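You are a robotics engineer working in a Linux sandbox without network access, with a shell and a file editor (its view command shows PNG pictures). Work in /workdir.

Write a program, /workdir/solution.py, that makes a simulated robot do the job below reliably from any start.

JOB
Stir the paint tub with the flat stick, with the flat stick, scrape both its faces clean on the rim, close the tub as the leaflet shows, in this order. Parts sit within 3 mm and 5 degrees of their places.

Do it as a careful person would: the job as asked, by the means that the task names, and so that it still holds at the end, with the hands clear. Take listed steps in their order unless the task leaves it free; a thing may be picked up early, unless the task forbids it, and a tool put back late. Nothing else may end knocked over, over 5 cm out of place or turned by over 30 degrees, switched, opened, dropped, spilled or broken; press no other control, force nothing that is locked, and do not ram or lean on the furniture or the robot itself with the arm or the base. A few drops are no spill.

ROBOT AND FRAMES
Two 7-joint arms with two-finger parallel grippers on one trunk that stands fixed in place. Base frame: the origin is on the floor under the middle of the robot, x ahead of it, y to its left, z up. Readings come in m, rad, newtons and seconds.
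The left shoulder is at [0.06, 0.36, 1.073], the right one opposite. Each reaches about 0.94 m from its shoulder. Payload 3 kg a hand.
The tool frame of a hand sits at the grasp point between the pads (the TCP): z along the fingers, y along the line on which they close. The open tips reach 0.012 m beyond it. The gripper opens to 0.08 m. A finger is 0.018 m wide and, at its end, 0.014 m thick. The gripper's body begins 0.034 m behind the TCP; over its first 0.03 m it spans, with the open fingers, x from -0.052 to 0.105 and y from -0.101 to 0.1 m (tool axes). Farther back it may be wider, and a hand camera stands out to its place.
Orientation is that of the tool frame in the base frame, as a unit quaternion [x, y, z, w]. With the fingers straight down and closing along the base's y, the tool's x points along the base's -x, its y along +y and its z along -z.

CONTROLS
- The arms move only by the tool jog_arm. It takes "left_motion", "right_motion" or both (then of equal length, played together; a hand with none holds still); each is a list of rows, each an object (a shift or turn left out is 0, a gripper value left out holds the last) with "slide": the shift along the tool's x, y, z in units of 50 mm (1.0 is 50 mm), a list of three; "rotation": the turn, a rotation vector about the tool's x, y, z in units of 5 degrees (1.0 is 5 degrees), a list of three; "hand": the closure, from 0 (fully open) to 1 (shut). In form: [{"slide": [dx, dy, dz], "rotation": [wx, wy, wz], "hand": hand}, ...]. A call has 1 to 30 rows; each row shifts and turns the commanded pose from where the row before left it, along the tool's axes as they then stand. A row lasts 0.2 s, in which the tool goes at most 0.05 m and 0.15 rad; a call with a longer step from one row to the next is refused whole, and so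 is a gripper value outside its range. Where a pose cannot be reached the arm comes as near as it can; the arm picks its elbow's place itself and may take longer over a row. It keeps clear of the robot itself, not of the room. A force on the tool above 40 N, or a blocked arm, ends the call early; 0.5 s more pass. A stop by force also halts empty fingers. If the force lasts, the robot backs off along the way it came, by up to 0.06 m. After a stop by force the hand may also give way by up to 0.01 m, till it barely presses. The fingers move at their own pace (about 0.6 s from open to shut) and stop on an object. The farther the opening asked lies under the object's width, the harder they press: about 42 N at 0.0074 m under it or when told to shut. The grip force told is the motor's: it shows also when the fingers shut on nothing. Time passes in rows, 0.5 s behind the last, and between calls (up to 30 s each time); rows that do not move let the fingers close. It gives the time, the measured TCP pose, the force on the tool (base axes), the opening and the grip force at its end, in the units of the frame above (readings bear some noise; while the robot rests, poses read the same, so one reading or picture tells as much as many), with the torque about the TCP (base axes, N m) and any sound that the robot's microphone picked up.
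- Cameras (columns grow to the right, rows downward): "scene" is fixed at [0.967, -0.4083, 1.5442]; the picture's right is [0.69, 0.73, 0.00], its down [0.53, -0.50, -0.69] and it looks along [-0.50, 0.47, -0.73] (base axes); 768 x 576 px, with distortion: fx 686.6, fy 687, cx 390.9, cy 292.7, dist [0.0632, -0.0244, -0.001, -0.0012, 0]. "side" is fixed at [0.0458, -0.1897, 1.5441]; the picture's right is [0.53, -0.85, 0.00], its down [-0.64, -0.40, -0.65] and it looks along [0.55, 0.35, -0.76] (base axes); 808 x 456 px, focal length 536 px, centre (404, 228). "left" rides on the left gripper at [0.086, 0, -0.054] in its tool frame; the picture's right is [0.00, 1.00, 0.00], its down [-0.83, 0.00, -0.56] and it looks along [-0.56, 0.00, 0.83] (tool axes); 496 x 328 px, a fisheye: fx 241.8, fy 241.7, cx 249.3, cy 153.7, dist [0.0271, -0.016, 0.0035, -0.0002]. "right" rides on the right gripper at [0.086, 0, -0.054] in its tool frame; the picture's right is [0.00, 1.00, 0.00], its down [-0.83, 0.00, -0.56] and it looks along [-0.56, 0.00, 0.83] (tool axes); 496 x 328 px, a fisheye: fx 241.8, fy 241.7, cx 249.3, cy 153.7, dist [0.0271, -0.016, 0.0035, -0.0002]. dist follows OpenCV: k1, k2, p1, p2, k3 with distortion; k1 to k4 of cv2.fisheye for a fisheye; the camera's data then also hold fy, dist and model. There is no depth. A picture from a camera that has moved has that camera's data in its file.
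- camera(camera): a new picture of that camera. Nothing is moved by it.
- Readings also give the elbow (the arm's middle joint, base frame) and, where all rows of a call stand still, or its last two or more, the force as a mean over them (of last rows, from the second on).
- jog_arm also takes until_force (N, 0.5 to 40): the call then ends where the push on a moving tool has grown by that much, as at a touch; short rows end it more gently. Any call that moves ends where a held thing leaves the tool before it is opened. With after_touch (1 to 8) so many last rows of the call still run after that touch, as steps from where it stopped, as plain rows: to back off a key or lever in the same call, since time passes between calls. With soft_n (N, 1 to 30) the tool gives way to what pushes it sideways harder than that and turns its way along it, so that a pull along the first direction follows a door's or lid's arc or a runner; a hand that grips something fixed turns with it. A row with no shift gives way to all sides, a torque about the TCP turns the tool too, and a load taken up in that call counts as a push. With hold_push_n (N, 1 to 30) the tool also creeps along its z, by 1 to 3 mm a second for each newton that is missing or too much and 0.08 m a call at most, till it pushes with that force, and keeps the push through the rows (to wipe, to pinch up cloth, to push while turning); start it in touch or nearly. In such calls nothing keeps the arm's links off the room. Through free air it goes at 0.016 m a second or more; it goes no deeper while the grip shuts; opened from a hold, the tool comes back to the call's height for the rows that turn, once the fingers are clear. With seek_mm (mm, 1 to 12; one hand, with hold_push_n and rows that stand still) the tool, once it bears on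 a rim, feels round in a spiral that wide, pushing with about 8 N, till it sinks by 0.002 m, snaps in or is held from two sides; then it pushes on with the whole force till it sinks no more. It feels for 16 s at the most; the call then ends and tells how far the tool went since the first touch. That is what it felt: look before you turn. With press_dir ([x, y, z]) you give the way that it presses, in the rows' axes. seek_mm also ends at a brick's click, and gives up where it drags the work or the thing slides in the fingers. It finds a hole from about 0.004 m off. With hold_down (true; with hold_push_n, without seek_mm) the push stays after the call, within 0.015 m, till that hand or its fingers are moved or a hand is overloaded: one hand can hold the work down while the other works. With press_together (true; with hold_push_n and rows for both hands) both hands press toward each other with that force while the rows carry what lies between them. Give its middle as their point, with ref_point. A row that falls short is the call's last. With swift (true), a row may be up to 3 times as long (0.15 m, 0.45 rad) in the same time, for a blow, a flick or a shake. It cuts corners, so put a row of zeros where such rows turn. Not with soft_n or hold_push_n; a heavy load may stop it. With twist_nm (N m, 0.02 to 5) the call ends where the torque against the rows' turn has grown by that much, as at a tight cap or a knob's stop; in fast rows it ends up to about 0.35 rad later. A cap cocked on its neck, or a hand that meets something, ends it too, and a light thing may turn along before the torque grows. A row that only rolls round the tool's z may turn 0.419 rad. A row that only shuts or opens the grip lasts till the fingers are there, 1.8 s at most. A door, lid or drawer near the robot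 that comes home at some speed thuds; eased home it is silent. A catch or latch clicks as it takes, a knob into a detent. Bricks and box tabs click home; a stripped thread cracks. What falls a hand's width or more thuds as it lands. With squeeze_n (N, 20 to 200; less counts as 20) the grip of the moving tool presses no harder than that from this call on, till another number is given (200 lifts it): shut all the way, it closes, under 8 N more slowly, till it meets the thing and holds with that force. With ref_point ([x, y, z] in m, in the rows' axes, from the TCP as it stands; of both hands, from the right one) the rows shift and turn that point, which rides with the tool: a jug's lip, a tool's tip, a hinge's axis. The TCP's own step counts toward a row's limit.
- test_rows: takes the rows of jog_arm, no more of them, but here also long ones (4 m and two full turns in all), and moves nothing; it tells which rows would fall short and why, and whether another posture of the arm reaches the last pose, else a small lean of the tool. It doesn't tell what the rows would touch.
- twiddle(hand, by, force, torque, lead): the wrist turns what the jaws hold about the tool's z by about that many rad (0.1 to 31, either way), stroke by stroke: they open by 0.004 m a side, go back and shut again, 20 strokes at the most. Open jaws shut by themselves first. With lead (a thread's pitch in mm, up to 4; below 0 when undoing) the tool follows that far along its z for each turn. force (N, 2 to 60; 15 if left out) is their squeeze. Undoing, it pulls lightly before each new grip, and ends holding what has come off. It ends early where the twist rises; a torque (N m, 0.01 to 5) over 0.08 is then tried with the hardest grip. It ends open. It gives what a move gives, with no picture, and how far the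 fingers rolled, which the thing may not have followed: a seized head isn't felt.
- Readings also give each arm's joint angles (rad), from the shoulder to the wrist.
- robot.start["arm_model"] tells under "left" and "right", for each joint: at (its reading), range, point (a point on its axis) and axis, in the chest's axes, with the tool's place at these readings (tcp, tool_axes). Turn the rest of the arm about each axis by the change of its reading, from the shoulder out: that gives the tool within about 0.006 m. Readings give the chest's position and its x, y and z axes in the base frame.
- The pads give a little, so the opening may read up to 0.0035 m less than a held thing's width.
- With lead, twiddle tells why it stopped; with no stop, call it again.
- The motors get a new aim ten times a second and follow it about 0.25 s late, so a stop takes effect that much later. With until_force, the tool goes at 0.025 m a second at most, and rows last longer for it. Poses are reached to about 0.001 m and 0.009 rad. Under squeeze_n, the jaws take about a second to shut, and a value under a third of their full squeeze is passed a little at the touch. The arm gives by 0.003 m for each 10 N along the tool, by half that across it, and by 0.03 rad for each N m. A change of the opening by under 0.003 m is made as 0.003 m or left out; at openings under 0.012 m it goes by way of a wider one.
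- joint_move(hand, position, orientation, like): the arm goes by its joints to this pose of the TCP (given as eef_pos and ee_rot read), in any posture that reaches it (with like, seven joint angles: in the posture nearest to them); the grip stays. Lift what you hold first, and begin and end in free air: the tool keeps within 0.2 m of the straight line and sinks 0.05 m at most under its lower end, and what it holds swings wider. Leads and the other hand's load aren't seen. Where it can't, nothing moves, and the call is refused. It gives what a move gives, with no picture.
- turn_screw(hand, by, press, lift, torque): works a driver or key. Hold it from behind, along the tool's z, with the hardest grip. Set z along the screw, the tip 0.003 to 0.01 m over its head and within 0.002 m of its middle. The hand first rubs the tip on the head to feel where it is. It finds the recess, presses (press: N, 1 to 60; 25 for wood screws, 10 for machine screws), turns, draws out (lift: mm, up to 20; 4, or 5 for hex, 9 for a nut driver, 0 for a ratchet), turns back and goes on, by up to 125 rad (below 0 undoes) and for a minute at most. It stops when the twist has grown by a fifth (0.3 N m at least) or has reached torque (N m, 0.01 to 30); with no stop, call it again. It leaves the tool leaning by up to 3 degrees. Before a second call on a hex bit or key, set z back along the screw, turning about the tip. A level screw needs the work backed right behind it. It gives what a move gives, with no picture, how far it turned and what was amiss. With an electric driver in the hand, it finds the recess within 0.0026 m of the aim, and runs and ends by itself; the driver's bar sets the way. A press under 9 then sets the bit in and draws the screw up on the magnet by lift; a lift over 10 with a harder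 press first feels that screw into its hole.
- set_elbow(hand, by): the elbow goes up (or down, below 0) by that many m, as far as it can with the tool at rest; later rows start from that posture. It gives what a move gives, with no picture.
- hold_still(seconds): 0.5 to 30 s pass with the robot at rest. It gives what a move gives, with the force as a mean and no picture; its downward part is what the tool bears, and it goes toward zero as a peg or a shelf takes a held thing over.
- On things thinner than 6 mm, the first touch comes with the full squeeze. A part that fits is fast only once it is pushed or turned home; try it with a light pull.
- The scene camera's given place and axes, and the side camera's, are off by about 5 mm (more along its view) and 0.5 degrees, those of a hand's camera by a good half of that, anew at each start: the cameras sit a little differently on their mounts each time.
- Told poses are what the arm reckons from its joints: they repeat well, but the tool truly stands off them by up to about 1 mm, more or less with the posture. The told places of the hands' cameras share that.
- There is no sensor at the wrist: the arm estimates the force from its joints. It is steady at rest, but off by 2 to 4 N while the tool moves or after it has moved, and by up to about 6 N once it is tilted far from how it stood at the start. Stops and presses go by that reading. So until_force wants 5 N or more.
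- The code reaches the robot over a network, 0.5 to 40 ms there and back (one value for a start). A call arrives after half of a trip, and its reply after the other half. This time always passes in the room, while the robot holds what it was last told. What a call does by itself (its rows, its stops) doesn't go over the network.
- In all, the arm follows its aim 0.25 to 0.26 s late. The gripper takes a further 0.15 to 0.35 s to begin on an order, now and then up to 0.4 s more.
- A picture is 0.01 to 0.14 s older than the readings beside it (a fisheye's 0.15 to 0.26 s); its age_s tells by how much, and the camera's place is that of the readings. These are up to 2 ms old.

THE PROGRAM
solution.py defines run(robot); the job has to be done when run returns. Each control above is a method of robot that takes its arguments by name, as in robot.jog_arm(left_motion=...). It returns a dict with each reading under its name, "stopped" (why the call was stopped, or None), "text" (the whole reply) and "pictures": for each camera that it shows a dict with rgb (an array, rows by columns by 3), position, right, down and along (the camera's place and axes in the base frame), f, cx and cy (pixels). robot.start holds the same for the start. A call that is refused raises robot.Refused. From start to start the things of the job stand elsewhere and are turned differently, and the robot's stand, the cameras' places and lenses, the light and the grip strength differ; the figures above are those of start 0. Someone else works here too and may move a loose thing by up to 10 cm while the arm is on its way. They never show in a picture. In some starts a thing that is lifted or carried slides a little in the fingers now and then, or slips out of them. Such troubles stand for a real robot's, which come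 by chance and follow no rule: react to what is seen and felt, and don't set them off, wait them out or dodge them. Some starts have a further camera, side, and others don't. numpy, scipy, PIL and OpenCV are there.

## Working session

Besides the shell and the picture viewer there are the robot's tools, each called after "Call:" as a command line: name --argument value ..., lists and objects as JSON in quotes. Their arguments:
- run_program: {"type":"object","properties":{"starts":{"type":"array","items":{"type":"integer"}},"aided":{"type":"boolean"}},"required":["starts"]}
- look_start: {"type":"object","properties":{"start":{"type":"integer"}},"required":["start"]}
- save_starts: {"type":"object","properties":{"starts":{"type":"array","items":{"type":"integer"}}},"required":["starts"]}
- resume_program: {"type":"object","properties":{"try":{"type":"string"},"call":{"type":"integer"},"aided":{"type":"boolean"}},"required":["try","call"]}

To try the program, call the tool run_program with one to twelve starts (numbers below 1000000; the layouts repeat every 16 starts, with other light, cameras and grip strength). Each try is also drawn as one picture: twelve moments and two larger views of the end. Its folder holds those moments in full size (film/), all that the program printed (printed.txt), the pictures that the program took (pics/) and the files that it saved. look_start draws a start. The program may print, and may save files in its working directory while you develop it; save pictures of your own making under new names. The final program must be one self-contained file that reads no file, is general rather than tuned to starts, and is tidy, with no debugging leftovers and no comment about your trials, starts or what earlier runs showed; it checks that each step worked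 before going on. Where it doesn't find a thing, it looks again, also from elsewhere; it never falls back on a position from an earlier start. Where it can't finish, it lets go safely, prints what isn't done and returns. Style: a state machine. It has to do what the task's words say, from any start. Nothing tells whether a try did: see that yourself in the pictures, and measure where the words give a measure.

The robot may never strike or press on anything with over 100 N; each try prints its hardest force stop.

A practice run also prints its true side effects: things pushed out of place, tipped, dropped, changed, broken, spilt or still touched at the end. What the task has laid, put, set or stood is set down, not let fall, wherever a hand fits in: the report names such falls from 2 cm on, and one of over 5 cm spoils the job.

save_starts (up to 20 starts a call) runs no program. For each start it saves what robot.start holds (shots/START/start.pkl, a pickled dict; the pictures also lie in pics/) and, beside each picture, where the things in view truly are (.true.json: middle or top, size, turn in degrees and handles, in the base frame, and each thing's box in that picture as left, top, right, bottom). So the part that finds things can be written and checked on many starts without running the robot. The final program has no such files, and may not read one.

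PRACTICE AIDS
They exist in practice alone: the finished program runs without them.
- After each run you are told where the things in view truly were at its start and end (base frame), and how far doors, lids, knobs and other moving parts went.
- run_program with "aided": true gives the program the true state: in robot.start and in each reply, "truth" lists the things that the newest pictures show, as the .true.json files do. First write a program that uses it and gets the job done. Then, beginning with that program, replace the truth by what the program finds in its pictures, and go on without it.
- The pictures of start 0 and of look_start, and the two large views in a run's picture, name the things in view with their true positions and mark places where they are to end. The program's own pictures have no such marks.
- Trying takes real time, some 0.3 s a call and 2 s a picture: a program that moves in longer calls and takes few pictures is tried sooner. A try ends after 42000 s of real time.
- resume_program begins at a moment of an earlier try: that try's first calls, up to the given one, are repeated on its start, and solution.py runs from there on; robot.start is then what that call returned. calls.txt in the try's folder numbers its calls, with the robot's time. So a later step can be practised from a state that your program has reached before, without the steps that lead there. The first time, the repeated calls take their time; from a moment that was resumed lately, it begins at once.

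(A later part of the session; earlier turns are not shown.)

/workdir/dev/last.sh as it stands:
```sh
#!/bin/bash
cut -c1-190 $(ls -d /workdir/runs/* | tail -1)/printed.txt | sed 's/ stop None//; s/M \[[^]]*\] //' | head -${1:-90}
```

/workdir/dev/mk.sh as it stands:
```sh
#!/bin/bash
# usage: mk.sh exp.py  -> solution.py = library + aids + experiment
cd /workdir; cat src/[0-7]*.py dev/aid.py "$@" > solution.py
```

Call:
resume_program --try "012_start9" --call 93 --aided true

```text
start 9: the program crashed; ended at 83 s after 16 calls; force stops 0; side effects: tub spout is still touched; picture: runs/013_start9/film.png
truly, at the start (base frame, m): flat stick middle [0.671, 0.126, 0.849], turned -105.0 degrees; paint tub middle [0.51, 0.018, 0.786], turned 0.0 degrees; purple ring middle [0.57, 0.148, 0.746], turned -111.0 degrees; sieve middle [0.466, 0.178, 0.755], turned 77.0 degrees; tub lid middle [0.48, -0.134, 0.76], turned 92.0 degrees; spout middle [0.707, -0.015, 0.76], turned -72.0 degrees; spout cap middle [0.65, -0.033, 0.748], turned 78.0 degrees; leaflet middle [0.57, 0.342, 0.873], turned -9.0 degrees; drip glass middle [0.667, 0.109, 0.79], turned -15.0 degrees; yellow ring middle [0.325, 0.133, 0.746], turned 0.0 degrees
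truly, at the end (base frame, m): flat stick middle [0.671, 0.126, 0.849], turned -105.0 degrees; paint tub middle [0.511, 0.019, 0.786], turned 0.0 degrees; purple ring middle [0.512, 0.02, 0.836], turned -112.0 degrees; sieve middle [0.511, 0.019, 0.852], turned 67.0 degrees; tub lid middle [0.511, 0.019, 0.839], turned 102.0 degrees; spout middle [0.728, -0.037, 0.829], turned -12.0 degrees; spout cap middle [0.65, -0.033, 0.748], turned 78.0 degrees; drip glass middle [0.667, 0.109, 0.79], turned -15.0 degrees; leaflet middle [0.57, 0.342, 0.873], turned -9.0 degrees; cup handle middle [1.1, 0.081, 0.782], turned 0.0 degrees; yellow ring middle [0.325, 0.133, 0.746], turned 0.0 degrees; green ring middle [0.285, 0.053, 0.746], turned 0.0 degrees
     TRUE spout [0.723, -0.03, 0.756] -29.0 122 [0.718, 0.794]
     TRUE spout cap [0.65, -0.033, 0.748] 78.0 90 [0.74, 0.757]
PICK spout right 2.2323462751602388 -90
grip t 81.5 p [ 0.7144 -0.0252  0.7627] F [-2.1, 1.4, 1.5] M [-0.25, -0.09, 0.11] w 0.0241 g 29.0 stop None []
     TRUE spout [0.728, -0.037, 0.829] -12.0 102 [0.795, 0.863]
PLACE spout inf 0
Traceback (most recent call last):
  File "solution.py", line 635, in run
    h=pick(robot,w,(R,L),name,leans); T=hover(robot,w,h,name,above=above); down(h,T); h.look(); tr(robot,name,'tub')
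                                        ~~~~~^^^^^^^^^^^^^^^^^^^^^^^^^^^^
  File "solution.py", line 619, in hover
    h.travel(ways[i,0],q[i]); h.look(); T=shifted(Ts[i],above*Z); h.glide(T); h.settle(T); h.look(); tr(robot,name,'tub')
    ~~~~~~~~^^^^^^^^^^^^^^^^
  File "solution.py", line 498, in travel
    route = self.detour(start, q)
  File "solution.py", line 529, in detour
    raise Trouble(f"no clear way for the {self.side} arm")
<run_path>.Trouble: no clear way for the right arm
```

```bash
cd /workdir; dev/last.sh 24
```

```text
     TRUE spout [0.723, -0.03, 0.756] -29.0 122 [0.718, 0.794]
     TRUE spout cap [0.65, -0.033, 0.748] 78.0 90 [0.74, 0.757]
PICK spout right 2.2323462751602388 -90
grip t 81.5 p [ 0.7144 -0.0252  0.7627] F [-2.1, 1.4, 1.5] w 0.0241 g 29.0 []
     TRUE spout [0.728, -0.037, 0.829] -12.0 102 [0.795, 0.863]
PLACE spout inf 0
Traceback (most recent call last):
  File "solution.py", line 635, in run
    h=pick(robot,w,(R,L),name,leans); T=hover(robot,w,h,name,above=above); down(h,T); h.look(); tr(robot,name,'tub')
                                        ~~~~~^^^^^^^^^^^^^^^^^^^^^^^^^^^^
  File "solution.py", line 619, in hover
    h.travel(ways[i,0],q[i]); h.look(); T=shifted(Ts[i],above*Z); h.glide(T); h.settle(T); h.look(); tr(robot,name,'tub')
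    ~~~~~~~~^^^^^^^^^^^^^^^^
  File "solution.py", line 498, in travel
    route = self.detour(start, q)
  File "solution.py", line 529, in detour
    raise Trouble(f"no clear way for the {self.side} arm")
<run_path>.Trouble: no clear way for the right arm
```

```bash
cd /workdir; dev/mk.sh dev/x7.py
```

```text
(no output)
```

Call:
run_program --starts '[0]' --aided true

```text
start 0: the program ran to its end; ended at 118 s after 158 calls; force stops 0; side effects: none; picture: runs/014_start0/film.png
truly, at the start (base frame, m): flat stick middle [0.682, 0.089, 0.849], turned -80.0 degrees; paint tub middle [0.56, 0.018, 0.786], turned 0.0 degrees; purple ring middle [0.409, 0.037, 0.746], turned 7.0 degrees; sieve middle [0.513, 0.142, 0.755], turned -89.0 degrees; tub lid middle [0.416, -0.095, 0.76], turned 171.0 degrees; spout middle [0.774, -0.023, 0.76], turned -125.0 degrees; spout cap middle [0.708, -0.084, 0.748], turned 80.0 degrees; leaflet middle [0.516, 0.347, 0.873], turned -9.0 degrees; yellow ring middle [0.375, 0.133, 0.746], turned 0.0 degrees; drip glass middle [0.685, 0.072, 0.79], turned 10.0 degrees; green ring middle [0.335, 0.053, 0.746], turned 0.0 degrees
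truly, at the end (base frame, m): flat stick middle [0.682, 0.089, 0.849], turned -80.0 degrees; paint tub middle [0.561, 0.019, 0.786], turned 0.0 degrees; purple ring middle [0.561, 0.02, 0.836], turned -3.0 degrees; sieve middle [0.56, 0.019, 0.852], turned -98.0 degrees; tub lid middle [0.561, 0.019, 0.839], turned 171.0 degrees; spout middle [0.561, 0.019, 0.873], turned -60.0 degrees; spout cap middle [0.561, 0.019, 0.894], turned -40.0 degrees; drip glass middle [0.685, 0.072, 0.79], turned 10.0 degrees; yellow ring middle [0.375, 0.133, 0.746], turned 0.0 degrees; green ring middle [0.335, 0.053, 0.746], turned 0.0 degrees; leaflet middle [0.516, 0.347, 0.873], turned -9.0 degrees
616 0.019  0.8599] F [-1.3, -1.6, 15.5] M [-0.05, 0.15, -0.01] w 0.0406 g 41.9 stop None []
    above seat [ 0.0006 -0.     -0.0006] rot [ 0.1327 -0.0526 -0.0129]
     TRUE spout [0.561, 0.019, 0.874] -60.0 0 [0.848, 0.899]
push t 87.1 p [0.5613 0.0188 0.8591] F [-6.1, -4.6, 21.9] M [-0.26, 0.19, -0.01] w 0.0406 g 42.2 stop None ['heard: snap']
    above seat [ 0.0003 -0.0002 -0.0014] rot [ 0.0496  0.1127 -0.0286]
     TRUE spout [0.561, 0.019, 0.873] -60.0 0 [0.847, 0.898]
unload t 89.0 p [0.5613 0.0188 0.8592] F [-1.0, 0.1, -0.3] M [-0.13, 0.15, 0.05] w 0.0406 g 41.5 stop None []
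     TRUE paint tub [0.561, 0.019, 0.786] 0.0 0 [0.746, 0.826]
     TRUE tub lid [0.561, 0.019, 0.839] 171.0 0 [0.818, 0.859]
     TRUE spout [0.561, 0.019, 0.873] -60.0 0 [0.847, 0.898]
PICK cap right 1.4021348893268177 -70
grip t 102.0 p [ 0.7091 -0.0795  0.7549] F [-1.0, 0.8, -0.4] M [0.17, 0.06, 0.13] w 0.0161 g 41.7 stop None []
     TRUE spout cap [0.707, -0.084, 0.818] -10.0 90 [0.81, 0.827]
PLACE cap 0.4059683154356092 140
     TRUE paint tub [0.561, 0.019, 0.786] 0.0 0 [0.746, 0.826]
     TRUE spout cap [0.56, 0.02, 0.919] -40.0 0 [0.909, 0.93]
touch t 111.7 p [0.5664 0.0141 0.8978] F [-3.5, 1.4, 0.8] M [-0.16, 0.06, -0.15] w 0.0161 g 42.2 stop True ['']
    above seat [ 0.     -0.0004  0.0003] F0 [-4.   1.5 -0.6]
     TRUE paint tub [0.561, 0.019, 0.786] 0.0 0 [0.746, 0.826]
     TRUE spout cap [0.56, 0.019, 0.895] -40.0 0 [0.884, 0.906]
push t 112.8 p [0.5666 0.0143 0.8976] F [-4.5, 0.6, 7.1] M [-0.15, 0.12, -0.15] w 0.0161 g 41.7 stop None []
    above seat [ 0.0002 -0.0002  0.0001] rot [ 0.1133 -0.0572  0.2103]
     TRUE spout cap [0.56, 0.02, 0.895] -40.0 0 [0.884, 0.905]
push t 114.0 p [0.5669 0.0144 0.8975] F [-5.8, -2.3, 14.7] M [-0.15, 0.17, -0.11] w 0.0161 g 41.7 stop None []
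    above seat [ 0.0005 -0.0001 -0.    ] rot [ 0.2335 -0.0011  0.1709]
     TRUE spout cap [0.561, 0.02, 0.895] -40.0 0 [0.884, 0.905]
push t 115.1 p [0.5668 0.0138 0.8967] F [-7.3, -4.2, 18.0] M [-0.13, 0.32, -0.05] w 0.0161 g 42.2 stop None ['heard: snap']
    above seat [ 0.0004 -0.0007 -0.0008] rot [-0.0046  0.0856  0.2062]
     TRUE spout cap [0.561, 0.019, 0.894] -40.0 0 [0.883, 0.904]
unload t 116.0 p [0.5667 0.0137 0.8968] F [-4.1, 1.0, 2.9] M [-0.11, 0.17, -0.08] w 0.0161 g 41.9 stop None []
     TRUE paint tub [0.561, 0.019, 0.786] 0.0 0 [0.746, 0.826]
     TRUE tub lid [0.561, 0.019, 0.839] 171.0 0 [0.818, 0.859]
     TRUE spout cap [0.561, 0.019, 0.894] -40.0 0 [0.883, 0.904]
```

```bash
cd /workdir; dev/last.sh 200 | sed -n '/PICK spout/,$p' | head -50
```

```text
PICK spout right 0.9173900088609875 -55
grip t 68.8 p [ 0.7804 -0.0128  0.7599] F [0.2, 0.1, 0.6] w 0.0406 g 42.2 []
     TRUE spout [0.772, -0.023, 0.83] 141.0 90 [0.81, 0.851]
PLACE spout 0.0813192012241085 120
     TRUE paint tub [0.561, 0.019, 0.786] 0.0 0 [0.746, 0.826]
     TRUE spout [0.56, 0.02, 0.905] -60.0 0 [0.879, 0.93]
touch t 83.7 p [0.5609 0.0187 0.8602] F [-0.9, -1.1, 2.1] w 0.0406 g 41.8 stop False []
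    above seat [-0.0001 -0.0003 -0.0003] F0 [-0.9  0.2 -0.5]
     TRUE paint tub [0.561, 0.019, 0.786] 0.0 0 [0.746, 0.826]
     TRUE spout [0.56, 0.019, 0.874] -60.0 0 [0.848, 0.899]
push t 84.9 p [0.5613 0.0189 0.8601] F [-0.8, -0.4, 8.6] w 0.0406 g 41.9 []
    above seat [ 0.0003 -0.0001 -0.0004] rot [ 0.0868 -0.0261 -0.1009]
     TRUE spout [0.561, 0.019, 0.874] -60.0 0 [0.848, 0.899]
push t 86.0 p [0.5616 0.019  0.8599] F [-1.3, -1.6, 15.5] w 0.0406 g 41.9 []
    above seat [ 0.0006 -0.     -0.0006] rot [ 0.1327 -0.0526 -0.0129]
     TRUE spout [0.561, 0.019, 0.874] -60.0 0 [0.848, 0.899]
push t 87.1 p [0.5613 0.0188 0.8591] F [-6.1, -4.6, 21.9] w 0.0406 g 42.2 ['heard: snap']
    above seat [ 0.0003 -0.0002 -0.0014] rot [ 0.0496  0.1127 -0.0286]
     TRUE spout [0.561, 0.019, 0.873] -60.0 0 [0.847, 0.898]
unload t 89.0 p [0.5613 0.0188 0.8592] F [-1.0, 0.1, -0.3] w 0.0406 g 41.5 []
     TRUE paint tub [0.561, 0.019, 0.786] 0.0 0 [0.746, 0.826]
     TRUE tub lid [0.561, 0.019, 0.839] 171.0 0 [0.818, 0.859]
     TRUE spout [0.561, 0.019, 0.873] -60.0 0 [0.847, 0.898]
PICK cap right 1.4021348893268177 -70
grip t 102.0 p [ 0.7091 -0.0795  0.7549] F [-1.0, 0.8, -0.4] w 0.0161 g 41.7 []
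     TRUE spout cap [0.707, -0.084, 0.818] -10.0 90 [0.81, 0.827]
PLACE cap 0.4059683154356092 140
     TRUE paint tub [0.561, 0.019, 0.786] 0.0 0 [0.746, 0.826]
     TRUE spout cap [0.56, 0.02, 0.919] -40.0 0 [0.909, 0.93]
touch t 111.7 p [0.5664 0.0141 0.8978] F [-3.5, 1.4, 0.8] w 0.0161 g 42.2 stop True ['']
    above seat [ 0.     -0.0004  0.0003] F0 [-4.   1.5 -0.6]
     TRUE paint tub [0.561, 0.019, 0.786] 0.0 0 [0.746, 0.826]
     TRUE spout cap [0.56, 0.019, 0.895] -40.0 0 [0.884, 0.906]
push t 112.8 p [0.5666 0.0143 0.8976] F [-4.5, 0.6, 7.1] w 0.0161 g 41.7 []
    above seat [ 0.0002 -0.0002  0.0001] rot [ 0.1133 -0.0572  0.2103]
     TRUE spout cap [0.56, 0.02, 0.895] -40.0 0 [0.884, 0.905]
push t 114.0 p [0.5669 0.0144 0.8975] F [-5.8, -2.3, 14.7] w 0.0161 g 41.7 []
    above seat [ 0.0005 -0.0001 -0.    ] rot [ 0.2335 -0.0011  0.1709]
     TRUE spout cap [0.561, 0.02, 0.895] -40.0 0 [0.884, 0.905]
push t 115.1 p [0.5668 0.0138 0.8967] F [-7.3, -4.2, 18.0] w 0.0161 g 42.2 ['heard: snap']
    above seat [ 0.0004 -0.0007 -0.0008] rot [-0.0046  0.0856  0.2062]
     TRUE spout cap [0.561, 0.019, 0.894] -40.0 0 [0.883, 0.904]
unload t 116.0 p [0.5667 0.0137 0.8968] F [-4.1, 1.0, 2.9] w 0.0161 g 41.9 []
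     TRUE paint tub [0.561, 0.019, 0.786] 0.0 0 [0.746, 0.826]
     TRUE tub lid [0.561, 0.019, 0.839] 171.0 0 [0.818, 0.859]
     TRUE spout cap [0.561, 0.019, 0.894] -40.0 0 [0.883, 0.904]
```

```bash
cd /workdir && ls -la . src dev my && wc -l src/* dev/* && cat src/10_base.py src/20_arm.py
```

```text
.:
total 68
drwxr-xr-x  9 agent agent  4096 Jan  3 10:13 .
drwxr-xr-x 22 root  root   4096 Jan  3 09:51 ..
drwxr-xr-x  2 agent agent  4096 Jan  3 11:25 dev
drwxr-xr-x  2 agent agent  4096 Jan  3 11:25 my
drwxr-xr-x  2 agent agent  4096 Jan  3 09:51 pics
drwxr-xr-x 15 agent agent  4096 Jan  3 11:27 runs
drwxr-xr-x 18 agent agent  4096 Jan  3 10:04 shots
-rw-r--r--  1 agent agent 29775 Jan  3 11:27 solution.py
drwxr-xr-x  2 agent agent  4096 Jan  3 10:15 src
drwxr-xr-x  3 agent agent  4096 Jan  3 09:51 start0

dev:
total 80
drwxr-xr-x 2 agent agent 4096 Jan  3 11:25 .
drwxr-xr-x 9 agent agent 4096 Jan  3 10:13 ..
-rw-r--r-- 1 agent agent 3821 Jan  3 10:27 aid.py
-rw-r--r-- 1 agent agent  615 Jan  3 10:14 common.py
-rwxr-xr-x 1 agent agent  129 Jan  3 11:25 last.sh
-rwxr-xr-x 1 agent agent  141 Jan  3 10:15 mk.sh
-rw-r--r-- 1 agent agent  577 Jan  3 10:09 mont.py
-rw-r--r-- 1 agent agent 1436 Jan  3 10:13 ov.py
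-rw-r--r-- 1 agent agent 1663 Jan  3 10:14 t1.py
-rw-r--r-- 1 agent agent 1253 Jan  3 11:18 t2.py
-rw-r--r-- 1 agent agent  887 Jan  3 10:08 x1.py
-rw-r--r-- 1 agent agent 1415 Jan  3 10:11 x2.py
-rw-r--r-- 1 agent agent 1197 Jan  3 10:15 x3.py
-rw-r--r-- 1 agent agent  848 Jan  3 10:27 x4.py
-rw-r--r-- 1 agent agent 1127 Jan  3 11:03 x5.py
-rw-r--r-- 1 agent agent  919 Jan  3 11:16 x6.py
-rw-r--r-- 1 agent agent 3283 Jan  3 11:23 x7.py
-rw-r--r-- 1 agent agent  649 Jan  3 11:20 x8.py
-rw-r--r-- 1 agent agent 3354 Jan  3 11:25 x9.py
-rw-r--r-- 1 agent agent 2597 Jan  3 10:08 xlib.py

my:
total 13672
drwxr-xr-x 2 agent agent    4096 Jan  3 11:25 .
drwxr-xr-x 9 agent agent    4096 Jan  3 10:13 ..
-rw-r--r-- 1 agent agent 1309815 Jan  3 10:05 leaf.png
-rw-r--r-- 1 agent agent 2422230 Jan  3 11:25 m.png
-rw-r--r-- 1 agent agent  353273 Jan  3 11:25 m2.png
-rw-r--r-- 1 agent agent 2408772 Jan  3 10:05 scenes0.png
-rw-r--r-- 1 agent agent 2415191 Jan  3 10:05 scenes1.png
-rw-r--r-- 1 agent agent 2581651 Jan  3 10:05 scenes2.png
-rw-r--r-- 1 agent agent 2468261 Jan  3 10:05 scenes3.png
-rw-r--r-- 1 agent agent   13965 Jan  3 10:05 truth.txt

src:
total 40
drwxr-xr-x 2 agent agent 4096 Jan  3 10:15 .
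drwxr-xr-x 9 agent agent 4096 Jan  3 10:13 ..
-rw-r--r-- 1 agent agent 2159 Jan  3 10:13 10_base.py
-rw-r--r-- 1 agent agent 5261 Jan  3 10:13 20_arm.py
-rw-r--r-- 1 agent agent 2499 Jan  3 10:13 30_camera.py
-rw-r--r-- 1 agent agent 2810 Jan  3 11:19 40_world.py
-rw-r--r-- 1 agent agent 9942 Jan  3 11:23 50_hand.py
   98 src/10_base.py
  116 src/20_arm.py
   59 src/30_camera.py
   70 src/40_world.py
  204 src/50_hand.py
   42 dev/aid.py
   12 dev/common.py
    2 dev/last.sh
    3 dev/mk.sh
   11 dev/mont.py
   22 dev/ov.py
   24 dev/t1.py
   19 dev/t2.py
   17 dev/x1.py
   22 dev/x2.py
   20 dev/x3.py
   16 dev/x4.py
   20 dev/x5.py
   14 dev/x6.py
   48 dev/x7.py
   15 dev/x8.py
   48 dev/x9.py
   55 dev/xlib.py
  957 total
import itertools
import math

import cv2
import numpy as np
from scipy import ndimage
from scipy.optimize import least_squares
from scipy.spatial.transform import Rotation

# ---------------------------------------------------------------- geometry

X, Y, Z = np.eye(3)
DEG = math.pi / 180


def unit(v):
    v = np.asarray(v, float)
    return v / np.maximum(np.linalg.norm(v, axis=-1, keepdims=True), 1e-12)


def norm(v):
    return float(np.linalg.norm(v))


def rot(v):
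    return Rotation.from_rotvec(v).as_matrix()


def rotvec(R):
    return Rotation.from_matrix(R).as_rotvec()


def angle(a, b):
    return math.acos(np.clip(unit(a) @ unit(b), -1, 1))


def heading(a):
    return np.array([math.cos(a), math.sin(a), 0.0])


def pose(p=(0, 0, 0), R=np.eye(3)):
    T = np.eye(4)
    T[:3, :3], T[:3, 3] = R, p
    return T


def frame(p, z, y=None):
    """The pose at p with this z axis and a y axis as near to y as may be."""
    z = unit(z)
    if y is None:
        y = Y if abs(z[1]) < 0.9 else X
    y = unit(y - z * (y @ z))
    return pose(p, np.column_stack([np.cross(y, z), y, z]))


def spin(v):
    return pose(R=rot(v))


def shifted(T, d):
    T = T.copy()
    T[..., :3, 3] += d
    return T


def inv(T):
    return np.linalg.inv(T)


def apply(T, points):
    return points @ np.swapaxes(T[..., :3, :3], -1, -2) + T[..., None, :3, 3]


def between(A, B, s):
    """The pose at the fraction s of the straight way from A to B."""
    turn = rotvec(A[:3, :3].T @ B[:3, :3])
    return pose(A[:3, 3] + s * (B[:3, 3] - A[:3, 3]), A[:3, :3] @ rot(turn * s))


def apart(A, B):
    """Distance and angle between two poses."""
    return norm(B[:3, 3] - A[:3, 3]), norm(rotvec(A[:3, :3].T @ B[:3, :3]))


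def divide(way, step, turn):
    """The poses after the first along a polyline of poses, at most step and turn apart."""
    out = []
    for A, B in zip(way, way[1:]):
        d, a = apart(A, B)
        n = max(1, math.ceil(max(d / step, a / turn)))
        out += [between(A, B, (i + 1) / n) for i in range(n)]
    return out


class Trouble(Exception):
    """A step did not work out; the state machine looks again and retries."""


# ---------------------------------------------------------------- arm model

def balls(xs, ys, zs, r):
    return np.array([[x, y, z, r] for x in xs for y in ys for z in zs])


HAND_BALLS = np.vstack([
    balls([-0.016, 0.016], np.linspace(-0.086, 0.086, 9), [-0.05, -0.072], 0.016),
    balls([0], np.linspace(-0.072, 0.072, 5), [-0.1, -0.125], 0.034),
    balls([-0.044], [-0.012, 0.012], [-0.042, -0.06, -0.078], 0.009),
    balls([0.088], [0], [-0.054], 0.022),
    balls([0.075], [0], [-0.08], 0.02),
    balls([0.055], [0], [-0.105], 0.02),
    balls([0], [0], [-0.15, -0.185, -0.215, -0.24], 0.053),
])


def finger_balls(opening):
    """Balls that cover both fingers at this opening, in the tool frame."""
    half = opening / 2
    out = []
    for s in (-1, 1):
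        out += [balls([-0.006, 0.006], [s * (half + 0.003), s * (half + 0.011)], [0.009, 0.001], 0.003),
                balls([0], [s * (half + 0.012)], [-0.008], 0.011),
                balls([0], [s * (half + 0.022)], [-0.024], 0.013)]
    return np.vstack(out)


def place_balls(T, local):
    centres = apply(T, local[:, :3])
    radii = np.broadcast_to(local[:, 3:], centres.shape[:-1] + (1,))
    return np.concatenate([centres, radii], -1)


class Arm:
    """Forward and inverse kinematics of one arm, for many postures at once."""

    def __init__(self, model, chest):
        self.zero = np.array(model["at"])
        self.low, self.high = np.array(model["range"]).T
        self.points = np.array(model["point"]) + chest
        self.axes = unit(model["axis"])
        x, y, z = model["tool_axes"]
        self.tool = frame(np.array(model["tcp"]) + chest, np.array(z), np.array(y))
        self.cross = np.array([np.cross(np.eye(3), a) for a in self.axes])
        self.shoulder, _, upper, elbow, wrist = self.points[:5]
        back = self.axes[4] * np.sign(self.axes[4] @ (elbow - wrist))
        hinge, side = self.axes[3], self.axes[5]
        self.link_balls = [
            (2, np.array([[*(self.shoulder + s * (upper - self.shoulder)), 0.07] for s in (0.3, 0.6, 0.9)]
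                         + [[*(elbow + s * hinge), 0.062] for s in (-0.055, 0.055)])),
            (4, np.array([[*(wrist + s * back), 0.06] for s in (0, 0.17, 0.24, 0.31)]
                         + [[*(wrist + s * back + t * side), 0.052]
                            for s in (0, 0.06, 0.12) for t in (-0.075, 0.075)]))]

    def links(self, q):
        d = np.atleast_2d(q) - self.zero
        T, out = np.eye(4), []
        for i, K in enumerate(self.cross):
            J = np.tile(np.eye(4), (len(d), 1, 1))
            J[:, :3, :3] += np.sin(d[:, i, None, None]) * K + (1 - np.cos(d[:, i, None, None])) * (K @ K)
            J[:, :3, 3] = self.points[i] - J[:, :3, :3] @ self.points[i]
            T = T @ J
            out.append(T)
        return out

    def forward(self, q):
        return self.links(q)[-1] @ self.tool

    def arm_balls(self, q):
        links = self.links(q)
        return np.concatenate([place_balls(links[i], b) for i, b in self.link_balls], 1)

    def solve(self, goals, seeds, rounds=30):
        """Damped least squares from the seeds. Gives the postures and which of them reach."""
        q = np.array(seeds, float)
        for k in range(rounds + 1):
            links = self.links(q)
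            T = links[-1] @ self.tool
            error = np.hstack([goals[:, :3, 3] - T[:, :3, 3],
                               0.3 * rotvec(goals[:, :3, :3] @ np.swapaxes(T[:, :3, :3], 1, 2))])
            size = np.linalg.norm(error, axis=1)
            if k == rounds or size.max() < 1e-4:
                return q, size < 5e-4
            J = np.empty((len(q), 6, 7))
            for i, L in enumerate(links):
                axis = L[:, :3, :3] @ self.axes[i]
                point = L[:, :3, :3] @ self.points[i] + L[:, :3, 3]
                J[:, :3, i], J[:, 3:, i] = np.cross(axis, T[:, :3, 3] - point), 0.3 * axis
            Jt = np.swapaxes(J, 1, 2)
            damping = (1e-5 + 0.02 * size)[:, None, None] * np.eye(6)
            step = (Jt @ np.linalg.solve(J @ Jt + damping, error[..., None]))[..., 0]
            step /= np.maximum(1, np.abs(step).max(1, keepdims=True) / 0.5)
            q = np.clip(q + step, self.low, self.high)

    def seeds(self, goal):
        """Elbow-up postures that face the goal, with several swivels and turns of the wrist."""
        reach = goal[:3, 3] - 0.2 * goal[:3, 2] - self.shoulder
        sign = self.axes[0][2]
        base = sign * math.atan2(reach[1], reach[0])
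        out = np.array([[base - 0.6 * s, 0.3, s, 1.7, 0, 1.1, 0] for s in (0, -0.7, 0.7)])
        rolls = []
        for q, T in zip(out, self.forward(out)):
            x = T[:3, :3].T @ goal[:3, 0]
            roll = sign * math.atan2(x[1], x[0])
            rolls.append([[*q[:6], r] for r in (roll - 2 * math.pi, roll, roll + 2 * math.pi)
                          if self.low[6] - 0.7 < r < self.high[6] + 0.7])
        return np.clip(sum(rolls, []), self.low, self.high)

    def slack(self, q):
        """How far (rad) postures are from a joint's stop, a straight elbow or a straight wrist."""
        q = np.atleast_2d(q)
        stops = np.minimum(q - self.low, self.high - q).min(1)
        return np.minimum(stops, q[:, 3] - 0.55)
```

```bash
cd /workdir && cat src/30_camera.py src/40_world.py src/50_hand.py
```

```text
# ---------------------------------------------------------------- cameras

class View:
    """One picture with the model of the camera that took it."""

    def __init__(self, picture, tool=None):
        self.rgb = np.asarray(picture["rgb"], np.float32)
        self.height, self.width = self.rgb.shape[:2]
        self.focal = np.array([picture["f"], picture.get("fy", picture["f"])])
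        self.centre = np.array([picture["cx"], picture["cy"]])
        self.dist = np.array(picture.get("dist", np.zeros(5)), float)
        self.fisheye = picture.get("model") == "fisheye"
        self.told = frame(picture["position"], picture["along"], np.array(picture["down"]))
        self.pose = self.told
        self.tool = tool

    @property
    def eye(self):
        return self.pose[:3, 3]

    def bend(self, t):
        k = self.dist
        return t * (1 + t ** 2 * (k[0] + t ** 2 * (k[1] + t ** 2 * (k[2] + t ** 2 * k[3]))))

    def project(self, points):
        c = (np.asarray(points) - self.eye) @ self.pose[:3, :3]
        if self.fisheye:
            r = np.maximum(np.hypot(c[..., 0], c[..., 1]), 1e-9)
            flat = c[..., :2] * (self.bend(np.minimum(np.arctan2(r, c[..., 2]), 1.6)) / r)[..., None]
        else:
            k1, k2, p1, p2, k3 = self.dist
            x, y = np.moveaxis(np.clip(c[..., :2] / np.maximum(c[..., 2:], 1e-6), -1.2, 1.2), -1, 0)
            r2 = x * x + y * y
            g = 1 + r2 * (k1 + r2 * (k2 + r2 * k3))
            flat = np.stack([x * g + 2 * p1 * x * y + p2 * (r2 + 2 * x * x),
                             y * g + p1 * (r2 + 2 * y * y) + 2 * p2 * x * y], -1)
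        return flat * self.focal + self.centre

    def rays(self, pixels):
        flat = (np.asarray(pixels, float) - self.centre) / self.focal
        if self.fisheye:
            r = np.maximum(np.linalg.norm(flat, axis=-1, keepdims=True), 1e-9)
            t = r
            for _ in range(5):
                t = t * r / self.bend(t)
            c = np.concatenate([flat / r * np.sin(t), np.cos(t)], -1)
        else:
            ideal = flat
            for _ in range(5):
                r2 = (ideal ** 2).sum(-1, keepdims=True)
                ideal = flat / (1 + r2 * (self.dist[0] + r2 * self.dist[1]))
            c = unit(np.concatenate([ideal, np.ones_like(r2)], -1))
        return c @ self.pose[:3, :3].T

    def on_plane(self, pixels, z):
        d = self.rays(pixels)
        return self.eye + d * ((z - self.eye[2]) / np.minimum(d[..., 2], -1e-3))[..., None]


# ---------------------------------------------------------------- the things and the room

TABLE = 0.74
STICK_LENGTH, STICK_WIDTH = 0.2, 0.025
LEAFLET_HALF, LEAFLET_RISE, LEAFLET_RUN, LEAFLET_DEPTH = 0.21, 0.265, 0.135, 0.195

# Each round thing is a stack of cylinders (from, to, radius) along its own z, which starts at its foot.
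STACKS = {
    "tub": [(-0.006, 0.0, 0.092), (0.0, 0.026, 0.062), (0.0, 0.08, 0.051)],
    "glass": [(0.0, 0.1, 0.024)],
    "stick": [(0.0, 0.2, 0.0125)],
    "lid": [(0.0, 0.0103, 0.0545), (0.0103, 0.029, 0.0175), (0.029, 0.041, 0.015)],
    "ring": [(0.0, 0.013, 0.024)],
    "sieve": [(0.0, 0.022, 0.011), (0.022, 0.03, 0.015)],
    "spout": [(0.0, 0.024, 0.0205), (0.024, 0.03, 0.016), (0.03, 0.036, 0.01), (0.036, 0.051, 0.0045)],
    "cap": [(0.0, 0.021, 0.0085)],
}


def kind_of(name):
    return name.split()[-1]


def cover(name):
    """Balls that cover a thing, in its own frame."""
    out = []
    for low, high, radius in STACKS[kind_of(name)]:
        r = min(radius, (high - low) / 2)
        around = [0 * X] if radius - r < 0.002 else [(radius - r) * heading(a * 30 * DEG) for a in range(12)]
        for z in np.linspace(low + r, high - r, math.ceil((high - low - 2 * r) / (1.5 * r)) + 1):
            out += [[*(p + z * Z), r] for p in around]
    return np.array(out)


class World:
    """Where things were last seen, and how far balls stay from them."""

    def __init__(self):
        self.things = {}
        self.leaflet = None
        self.wall = 0.58

    def gap_to_things(self, spheres, skip=()):
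        p, r = spheres[..., :3], spheres[..., 3]
        gap = self.wall - p[..., 1]
        for name, T in self.things.items():
            if name in skip:
                continue
            d = p - T[:3, 3]
            h = d @ T[:3, 2]
            out = np.sqrt(np.maximum((d * d).sum(-1) - h * h, 0))
            for low, high, radius in STACKS[kind_of(name)]:
                a, b = out - radius, np.maximum(low - h, h - high)
                inside = np.minimum(np.maximum(a, b), 0)
                gap = np.minimum(gap, np.hypot(np.maximum(a, 0), np.maximum(b, 0)) + inside)
        if self.leaflet is not None:
            x, y, z = np.moveaxis((p - self.leaflet[:3, 3]) @ self.leaflet[:3, :3], -1, 0)
            front = (z * LEAFLET_RUN - y * LEAFLET_RISE) / math.hypot(LEAFLET_RUN, LEAFLET_RISE)
            sides = [np.abs(x) - LEAFLET_HALF, front, z - LEAFLET_RISE, y - LEAFLET_DEPTH]
            gap = np.minimum(gap, np.maximum.reduce(sides) - 0.004)
        return (gap - r).min(-1)

    @staticmethod
    def gap_to_table(spheres):
        return (spheres[..., 2] - spheres[..., 3] - TABLE).min(-1)

    def gap(self, spheres, skip=()):
        return np.minimum(self.gap_to_things(spheres, skip), self.gap_to_table(spheres))


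# ---------------------------------------------------------------- moving a hand

OPEN = 0.08


class Hand:
    """One arm with its gripper and camera."""

    def __init__(self, robot, side, world, readings):
        self.robot, self.side, self.world, self.readings = robot, side, world, readings
        self.arm = Arm(robot.start["arm_model"][side], np.array(robot.start["chest position"]))
        self.aim = self.pose
        self.other = None
        self.load = None
        self.in_hand = None
        self.opening = OPEN
        self.random = np.random.default_rng(0)

    def read(self, name):
        return np.array(self.readings[f"{self.side}_{name}"], float)

    @property
    def pose(self):
        return pose(self.read("eef_pos"), Rotation.from_quat(self.read("ee_rot")).as_matrix())

    @property
    def joints(self):
        return self.read("joint angles")

    @property
    def width(self):
        return float(self.read("width"))

    def call(self, control, **arguments):
        reply = getattr(self.robot, control)(**arguments)
        self.readings.update(reply)
        return reply

    # -- clearance

    def body(self, q):
        """Balls of the whole arm in these postures, with what the hand holds."""
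        local = [HAND_BALLS, finger_balls(self.opening)]
        if self.load:
            local.append(place_balls(self.in_hand, cover(self.load)))
        return np.concatenate([self.arm.arm_balls(q), place_balls(self.arm.forward(q), np.vstack(local))], 1)

    def gap_to_robot(self, spheres):
        """Distance from the other arm and from the mast between the two."""
        other = self.other.body(self.other.joints)[0]
        hand = self.other.pose[:3, 3] - 0.07 * self.other.pose[:3, 2]
        other = np.vstack([other[other[:, 3] > 0.05], [*hand, 0.115], [*self.other.arm.shoulder, 0.12]])
        d = np.linalg.norm(spheres[..., None, :3] - other[:, :3], axis=-1) - other[:, 3]
        mast = np.hypot(spheres[..., 0], spheres[..., 1]) - 0.08
        return (np.minimum(d.min(-1), mast) - spheres[..., 3]).min(-1)

    def follow(self, ways):
        """For each way (a row of poses): the best posture to begin in, and the room (m) that it leaves."""
        seeds = [self.arm.seeds(way[0]) for way in ways]
        owner = np.repeat(np.arange(len(ways)), [len(s) for s in seeds])
        q, ok = self.arm.solve(ways[owner, 0], np.vstack(seeds))
        first, room = q, np.where(ok, 1.0, -1.0)
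        for k in range(ways.shape[1]):
            live = np.flatnonzero(room > 0)
            if not len(live):
                break
            q = q.copy()
            q[live], ok = self.arm.solve(ways[owner[live], k], q[live], 12)
            links = self.arm.arm_balls(q[live])
            wrist = place_balls(ways[owner[live], k], HAND_BALLS[-4:])
            room[live] = np.minimum.reduce([
                room[live], np.where(ok, 1, -1), 0.1 * self.arm.slack(q[live]), self.world.gap(links) - 0.01,
                self.gap_to_robot(np.concatenate([links, wrist], 1)) - 0.03])
        ease = np.minimum(room, 0.035) - 0.004 * np.abs(first[:, 2]) - 0.001 * np.abs(first[:, 6] - self.joints[6])
        best = [max(np.flatnonzero(owner == i), key=lambda j: ease[j] - (room[j] <= 0)) for i in range(len(ways))]
        return first[best], room[best]

    def rate(self, ways, opening, target=()):
        """A cost for each way, infinite where it cannot be taken, and the posture to begin it in."""
        body, fingers = place_balls(ways, HAND_BALLS), place_balls(ways, finger_balls(opening))
        gap = np.minimum(self.world.gap_to_things(body), self.world.gap_to_things(fingers, target)).min(1)
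        gap = np.minimum(gap, 2 * self.world.gap_to_table(body).min(1))
        free = np.flatnonzero((gap > 0.004) & (self.world.gap_to_table(fingers).min(1) > 0))
        cost, q = np.full(len(ways), np.inf), np.zeros((len(ways), 7))
        if len(free):
            q[free], room = self.follow(ways[free])
            tight = np.maximum(1 - gap[free] / 0.018, 0) ** 2 + np.maximum(1 - room / 0.03, 0) ** 2
            cost[free] = np.where(room > 0.002, 3 * tight + 0.02 * np.abs(q[free, 6] - self.joints[6]), np.inf)
        return cost, q

    # -- moves

    def jog(self, rows, **options):
        return self.call("jog_arm", **{f"{self.side}_motion": rows}, **options)

    def send(self, way, step, turn=0.12, **options):
        """Commands straight moves through these poses. Gives the last reply."""
        poses = divide([self.aim, *way], step, turn)
        for i in range(0, len(poses), 30):
            chunk = [self.aim] + poses[i:i + 30]
            steps = [inv(A) @ B for A, B in zip(chunk, chunk[1:])]
            reply = self.jog([{"slide": (D[:3, 3] / 0.05).tolist(),
                               "rotation": (rotvec(D[:3, :3]) / (5 * DEG)).tolist()} for D in steps], **options)
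            if reply["stopped"] or "out of reach" in reply["text"]:
                self.aim = min(divide(chunk, 0.0002, 0.002), key=lambda T: np.dot(apart(T, self.pose), [1, 0.1]))
                if apart(self.aim, self.pose)[0] > 0.003:
                    self.aim = self.pose
                break
            self.aim = chunk[-1]
        return reply

    def glide(self, *way, step=0.025, turn=0.12):
        """Straight moves through free air. Raises Trouble where the arm is stopped or falls short."""
        for _ in range(2):
            reply = self.send(way, step, turn)
            if reply["stopped"]:
                raise Trouble(f"the {self.side} hand was stopped: {reply['stopped']}")
            distance, turned = apart(self.pose, way[-1])
            if distance < 0.004 and turned < 0.04:
                return
            self.aim, way = self.pose, way[-1:]
        raise Trouble(f"the {self.side} hand fell short by {distance:.3f} m")

    def settle(self, goal, within=0.0006):
        """Trims the aim until the hand really stands at the goal."""
        for _ in range(3):
            error = goal[:3, 3] - self.pose[:3, 3]
            if norm(error) < within:
                return
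            self.send([shifted(self.aim, 0.7 * error)], 0.01)

    def jaws(self, opening, **options):
        self.opening = opening
        return self.jog([{"hand": float(1 - opening / OPEN)}], **options)

    def route_room(self, routes):
        """Clearance of routes in joint space (each a row of postures), apart from their very ends."""
        s = np.linspace(0, 1, 13)[:, None]
        legs = routes[:, :-1, None] * (1 - s) + routes[:, 1:, None] * s
        q = legs.reshape(-1, 7)
        spheres = self.body(q)
        gap = np.minimum(self.world.gap(spheres, skip=(self.load,)),
                         self.gap_to_robot(spheres[:, spheres[0, :, 3] > 0.03]) - 0.02)
        tool = self.arm.forward(q)[:, :3, 3]
        gap = np.minimum(gap, np.linalg.norm(tool[:, :2] - self.arm.shoulder[:2], axis=1) - 0.18)
        gap = gap.reshape(len(routes), -1)
        ends = np.minimum(gap[:, :1], gap[:, -1:])
        return (gap - np.clip(ends - 0.004, 0.002, 0.03)).min(1)

    def travel(self, goal, q):
        """Through free air to the goal, arriving in the posture q."""
        start = self.joints
        route = np.array([start, q])
        if self.route_room(route[None])[0] < 0:
            route = self.detour(start, q)
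        for a, b in zip(route, route[1:]):
            n = math.ceil(max(np.abs(b - a)[:6].max() / 0.9, abs(b[6] - a[6]) / 2.5, 0.01))
            for k in range(1, n + 1):
                via = a + (b - a) * k / n
                T = goal if np.allclose(via, q) else self.arm.forward(via)[0]
                try:
                    reply = self.call("joint_move", hand=self.side, position=T[:3, 3].tolist(),
                                      orientation=Rotation.from_matrix(T[:3, :3]).as_quat().tolist(),
                                      like=via.tolist())
                except self.robot.Refused as refusal:
                    raise Trouble(f"no way for the {self.side} arm: {refusal}") from None
                self.aim = self.pose if reply["stopped"] else T
                if reply["stopped"]:
                    raise Trouble(f"the {self.side} arm was stopped: {reply['stopped']}")

    def detour(self, start, end):
        ends = np.array([start, end])
        for spread in (0.0, 0.1, 0.2, 0.35, 0.5):
            lifts = np.array([[0.0, 0.04, 0.08, 0.14, 0.2, 0.28]]).T * Z
            raised = [self.arm.solve(np.array([shifted(T, d) for d in lifts]), np.tile(q, (6, 1)))[0]
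                      for T, q in zip(self.arm.forward(ends), ends)]
            routes = np.array([[start, a, (a + b) / 2, b, end] for a in raised[0] for b in raised[1]])
            routes[:, 2] = np.clip(routes[:, 2] + self.random.normal(0, spread, (len(routes), 7)),
                                   self.arm.low + 0.05, self.arm.high - 0.05)
            routes = routes[self.route_room(routes) >= 0]
            if len(routes):
                route = routes[np.linalg.norm(np.diff(routes, axis=1), axis=2).sum(1).argmin()]
                if not spread:
                    route = np.delete(route, 2, 0)
                return route[np.r_[True, np.abs(np.diff(route, axis=0)).max(1) > 1e-3]]
        raise Trouble(f"no clear way for the {self.side} arm")

    def go(self, goal):
        """Through free air to the goal, in whichever posture is best there."""
        q, room = self.follow(goal[None, None])
        if room[0] <= 0:
            raise Trouble(f"the {self.side} hand cannot get there")
        self.travel(goal, q[0])

    def park(self):
        sign = np.sign(self.arm.shoulder[1])
        goal = frame([0.3, sign * 0.39, 1.25], -Z, Y)
        if apart(self.pose, goal)[0] > 0.02:
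            self.travel(goal, self.arm.solve(goal[None], [[0, -0.95, 0, 2.4, 0, 1.7, 0]])[0][0])

    def look(self):
        return View(self.robot.camera(camera=self.side)["pictures"][self.side], self.pose)
```

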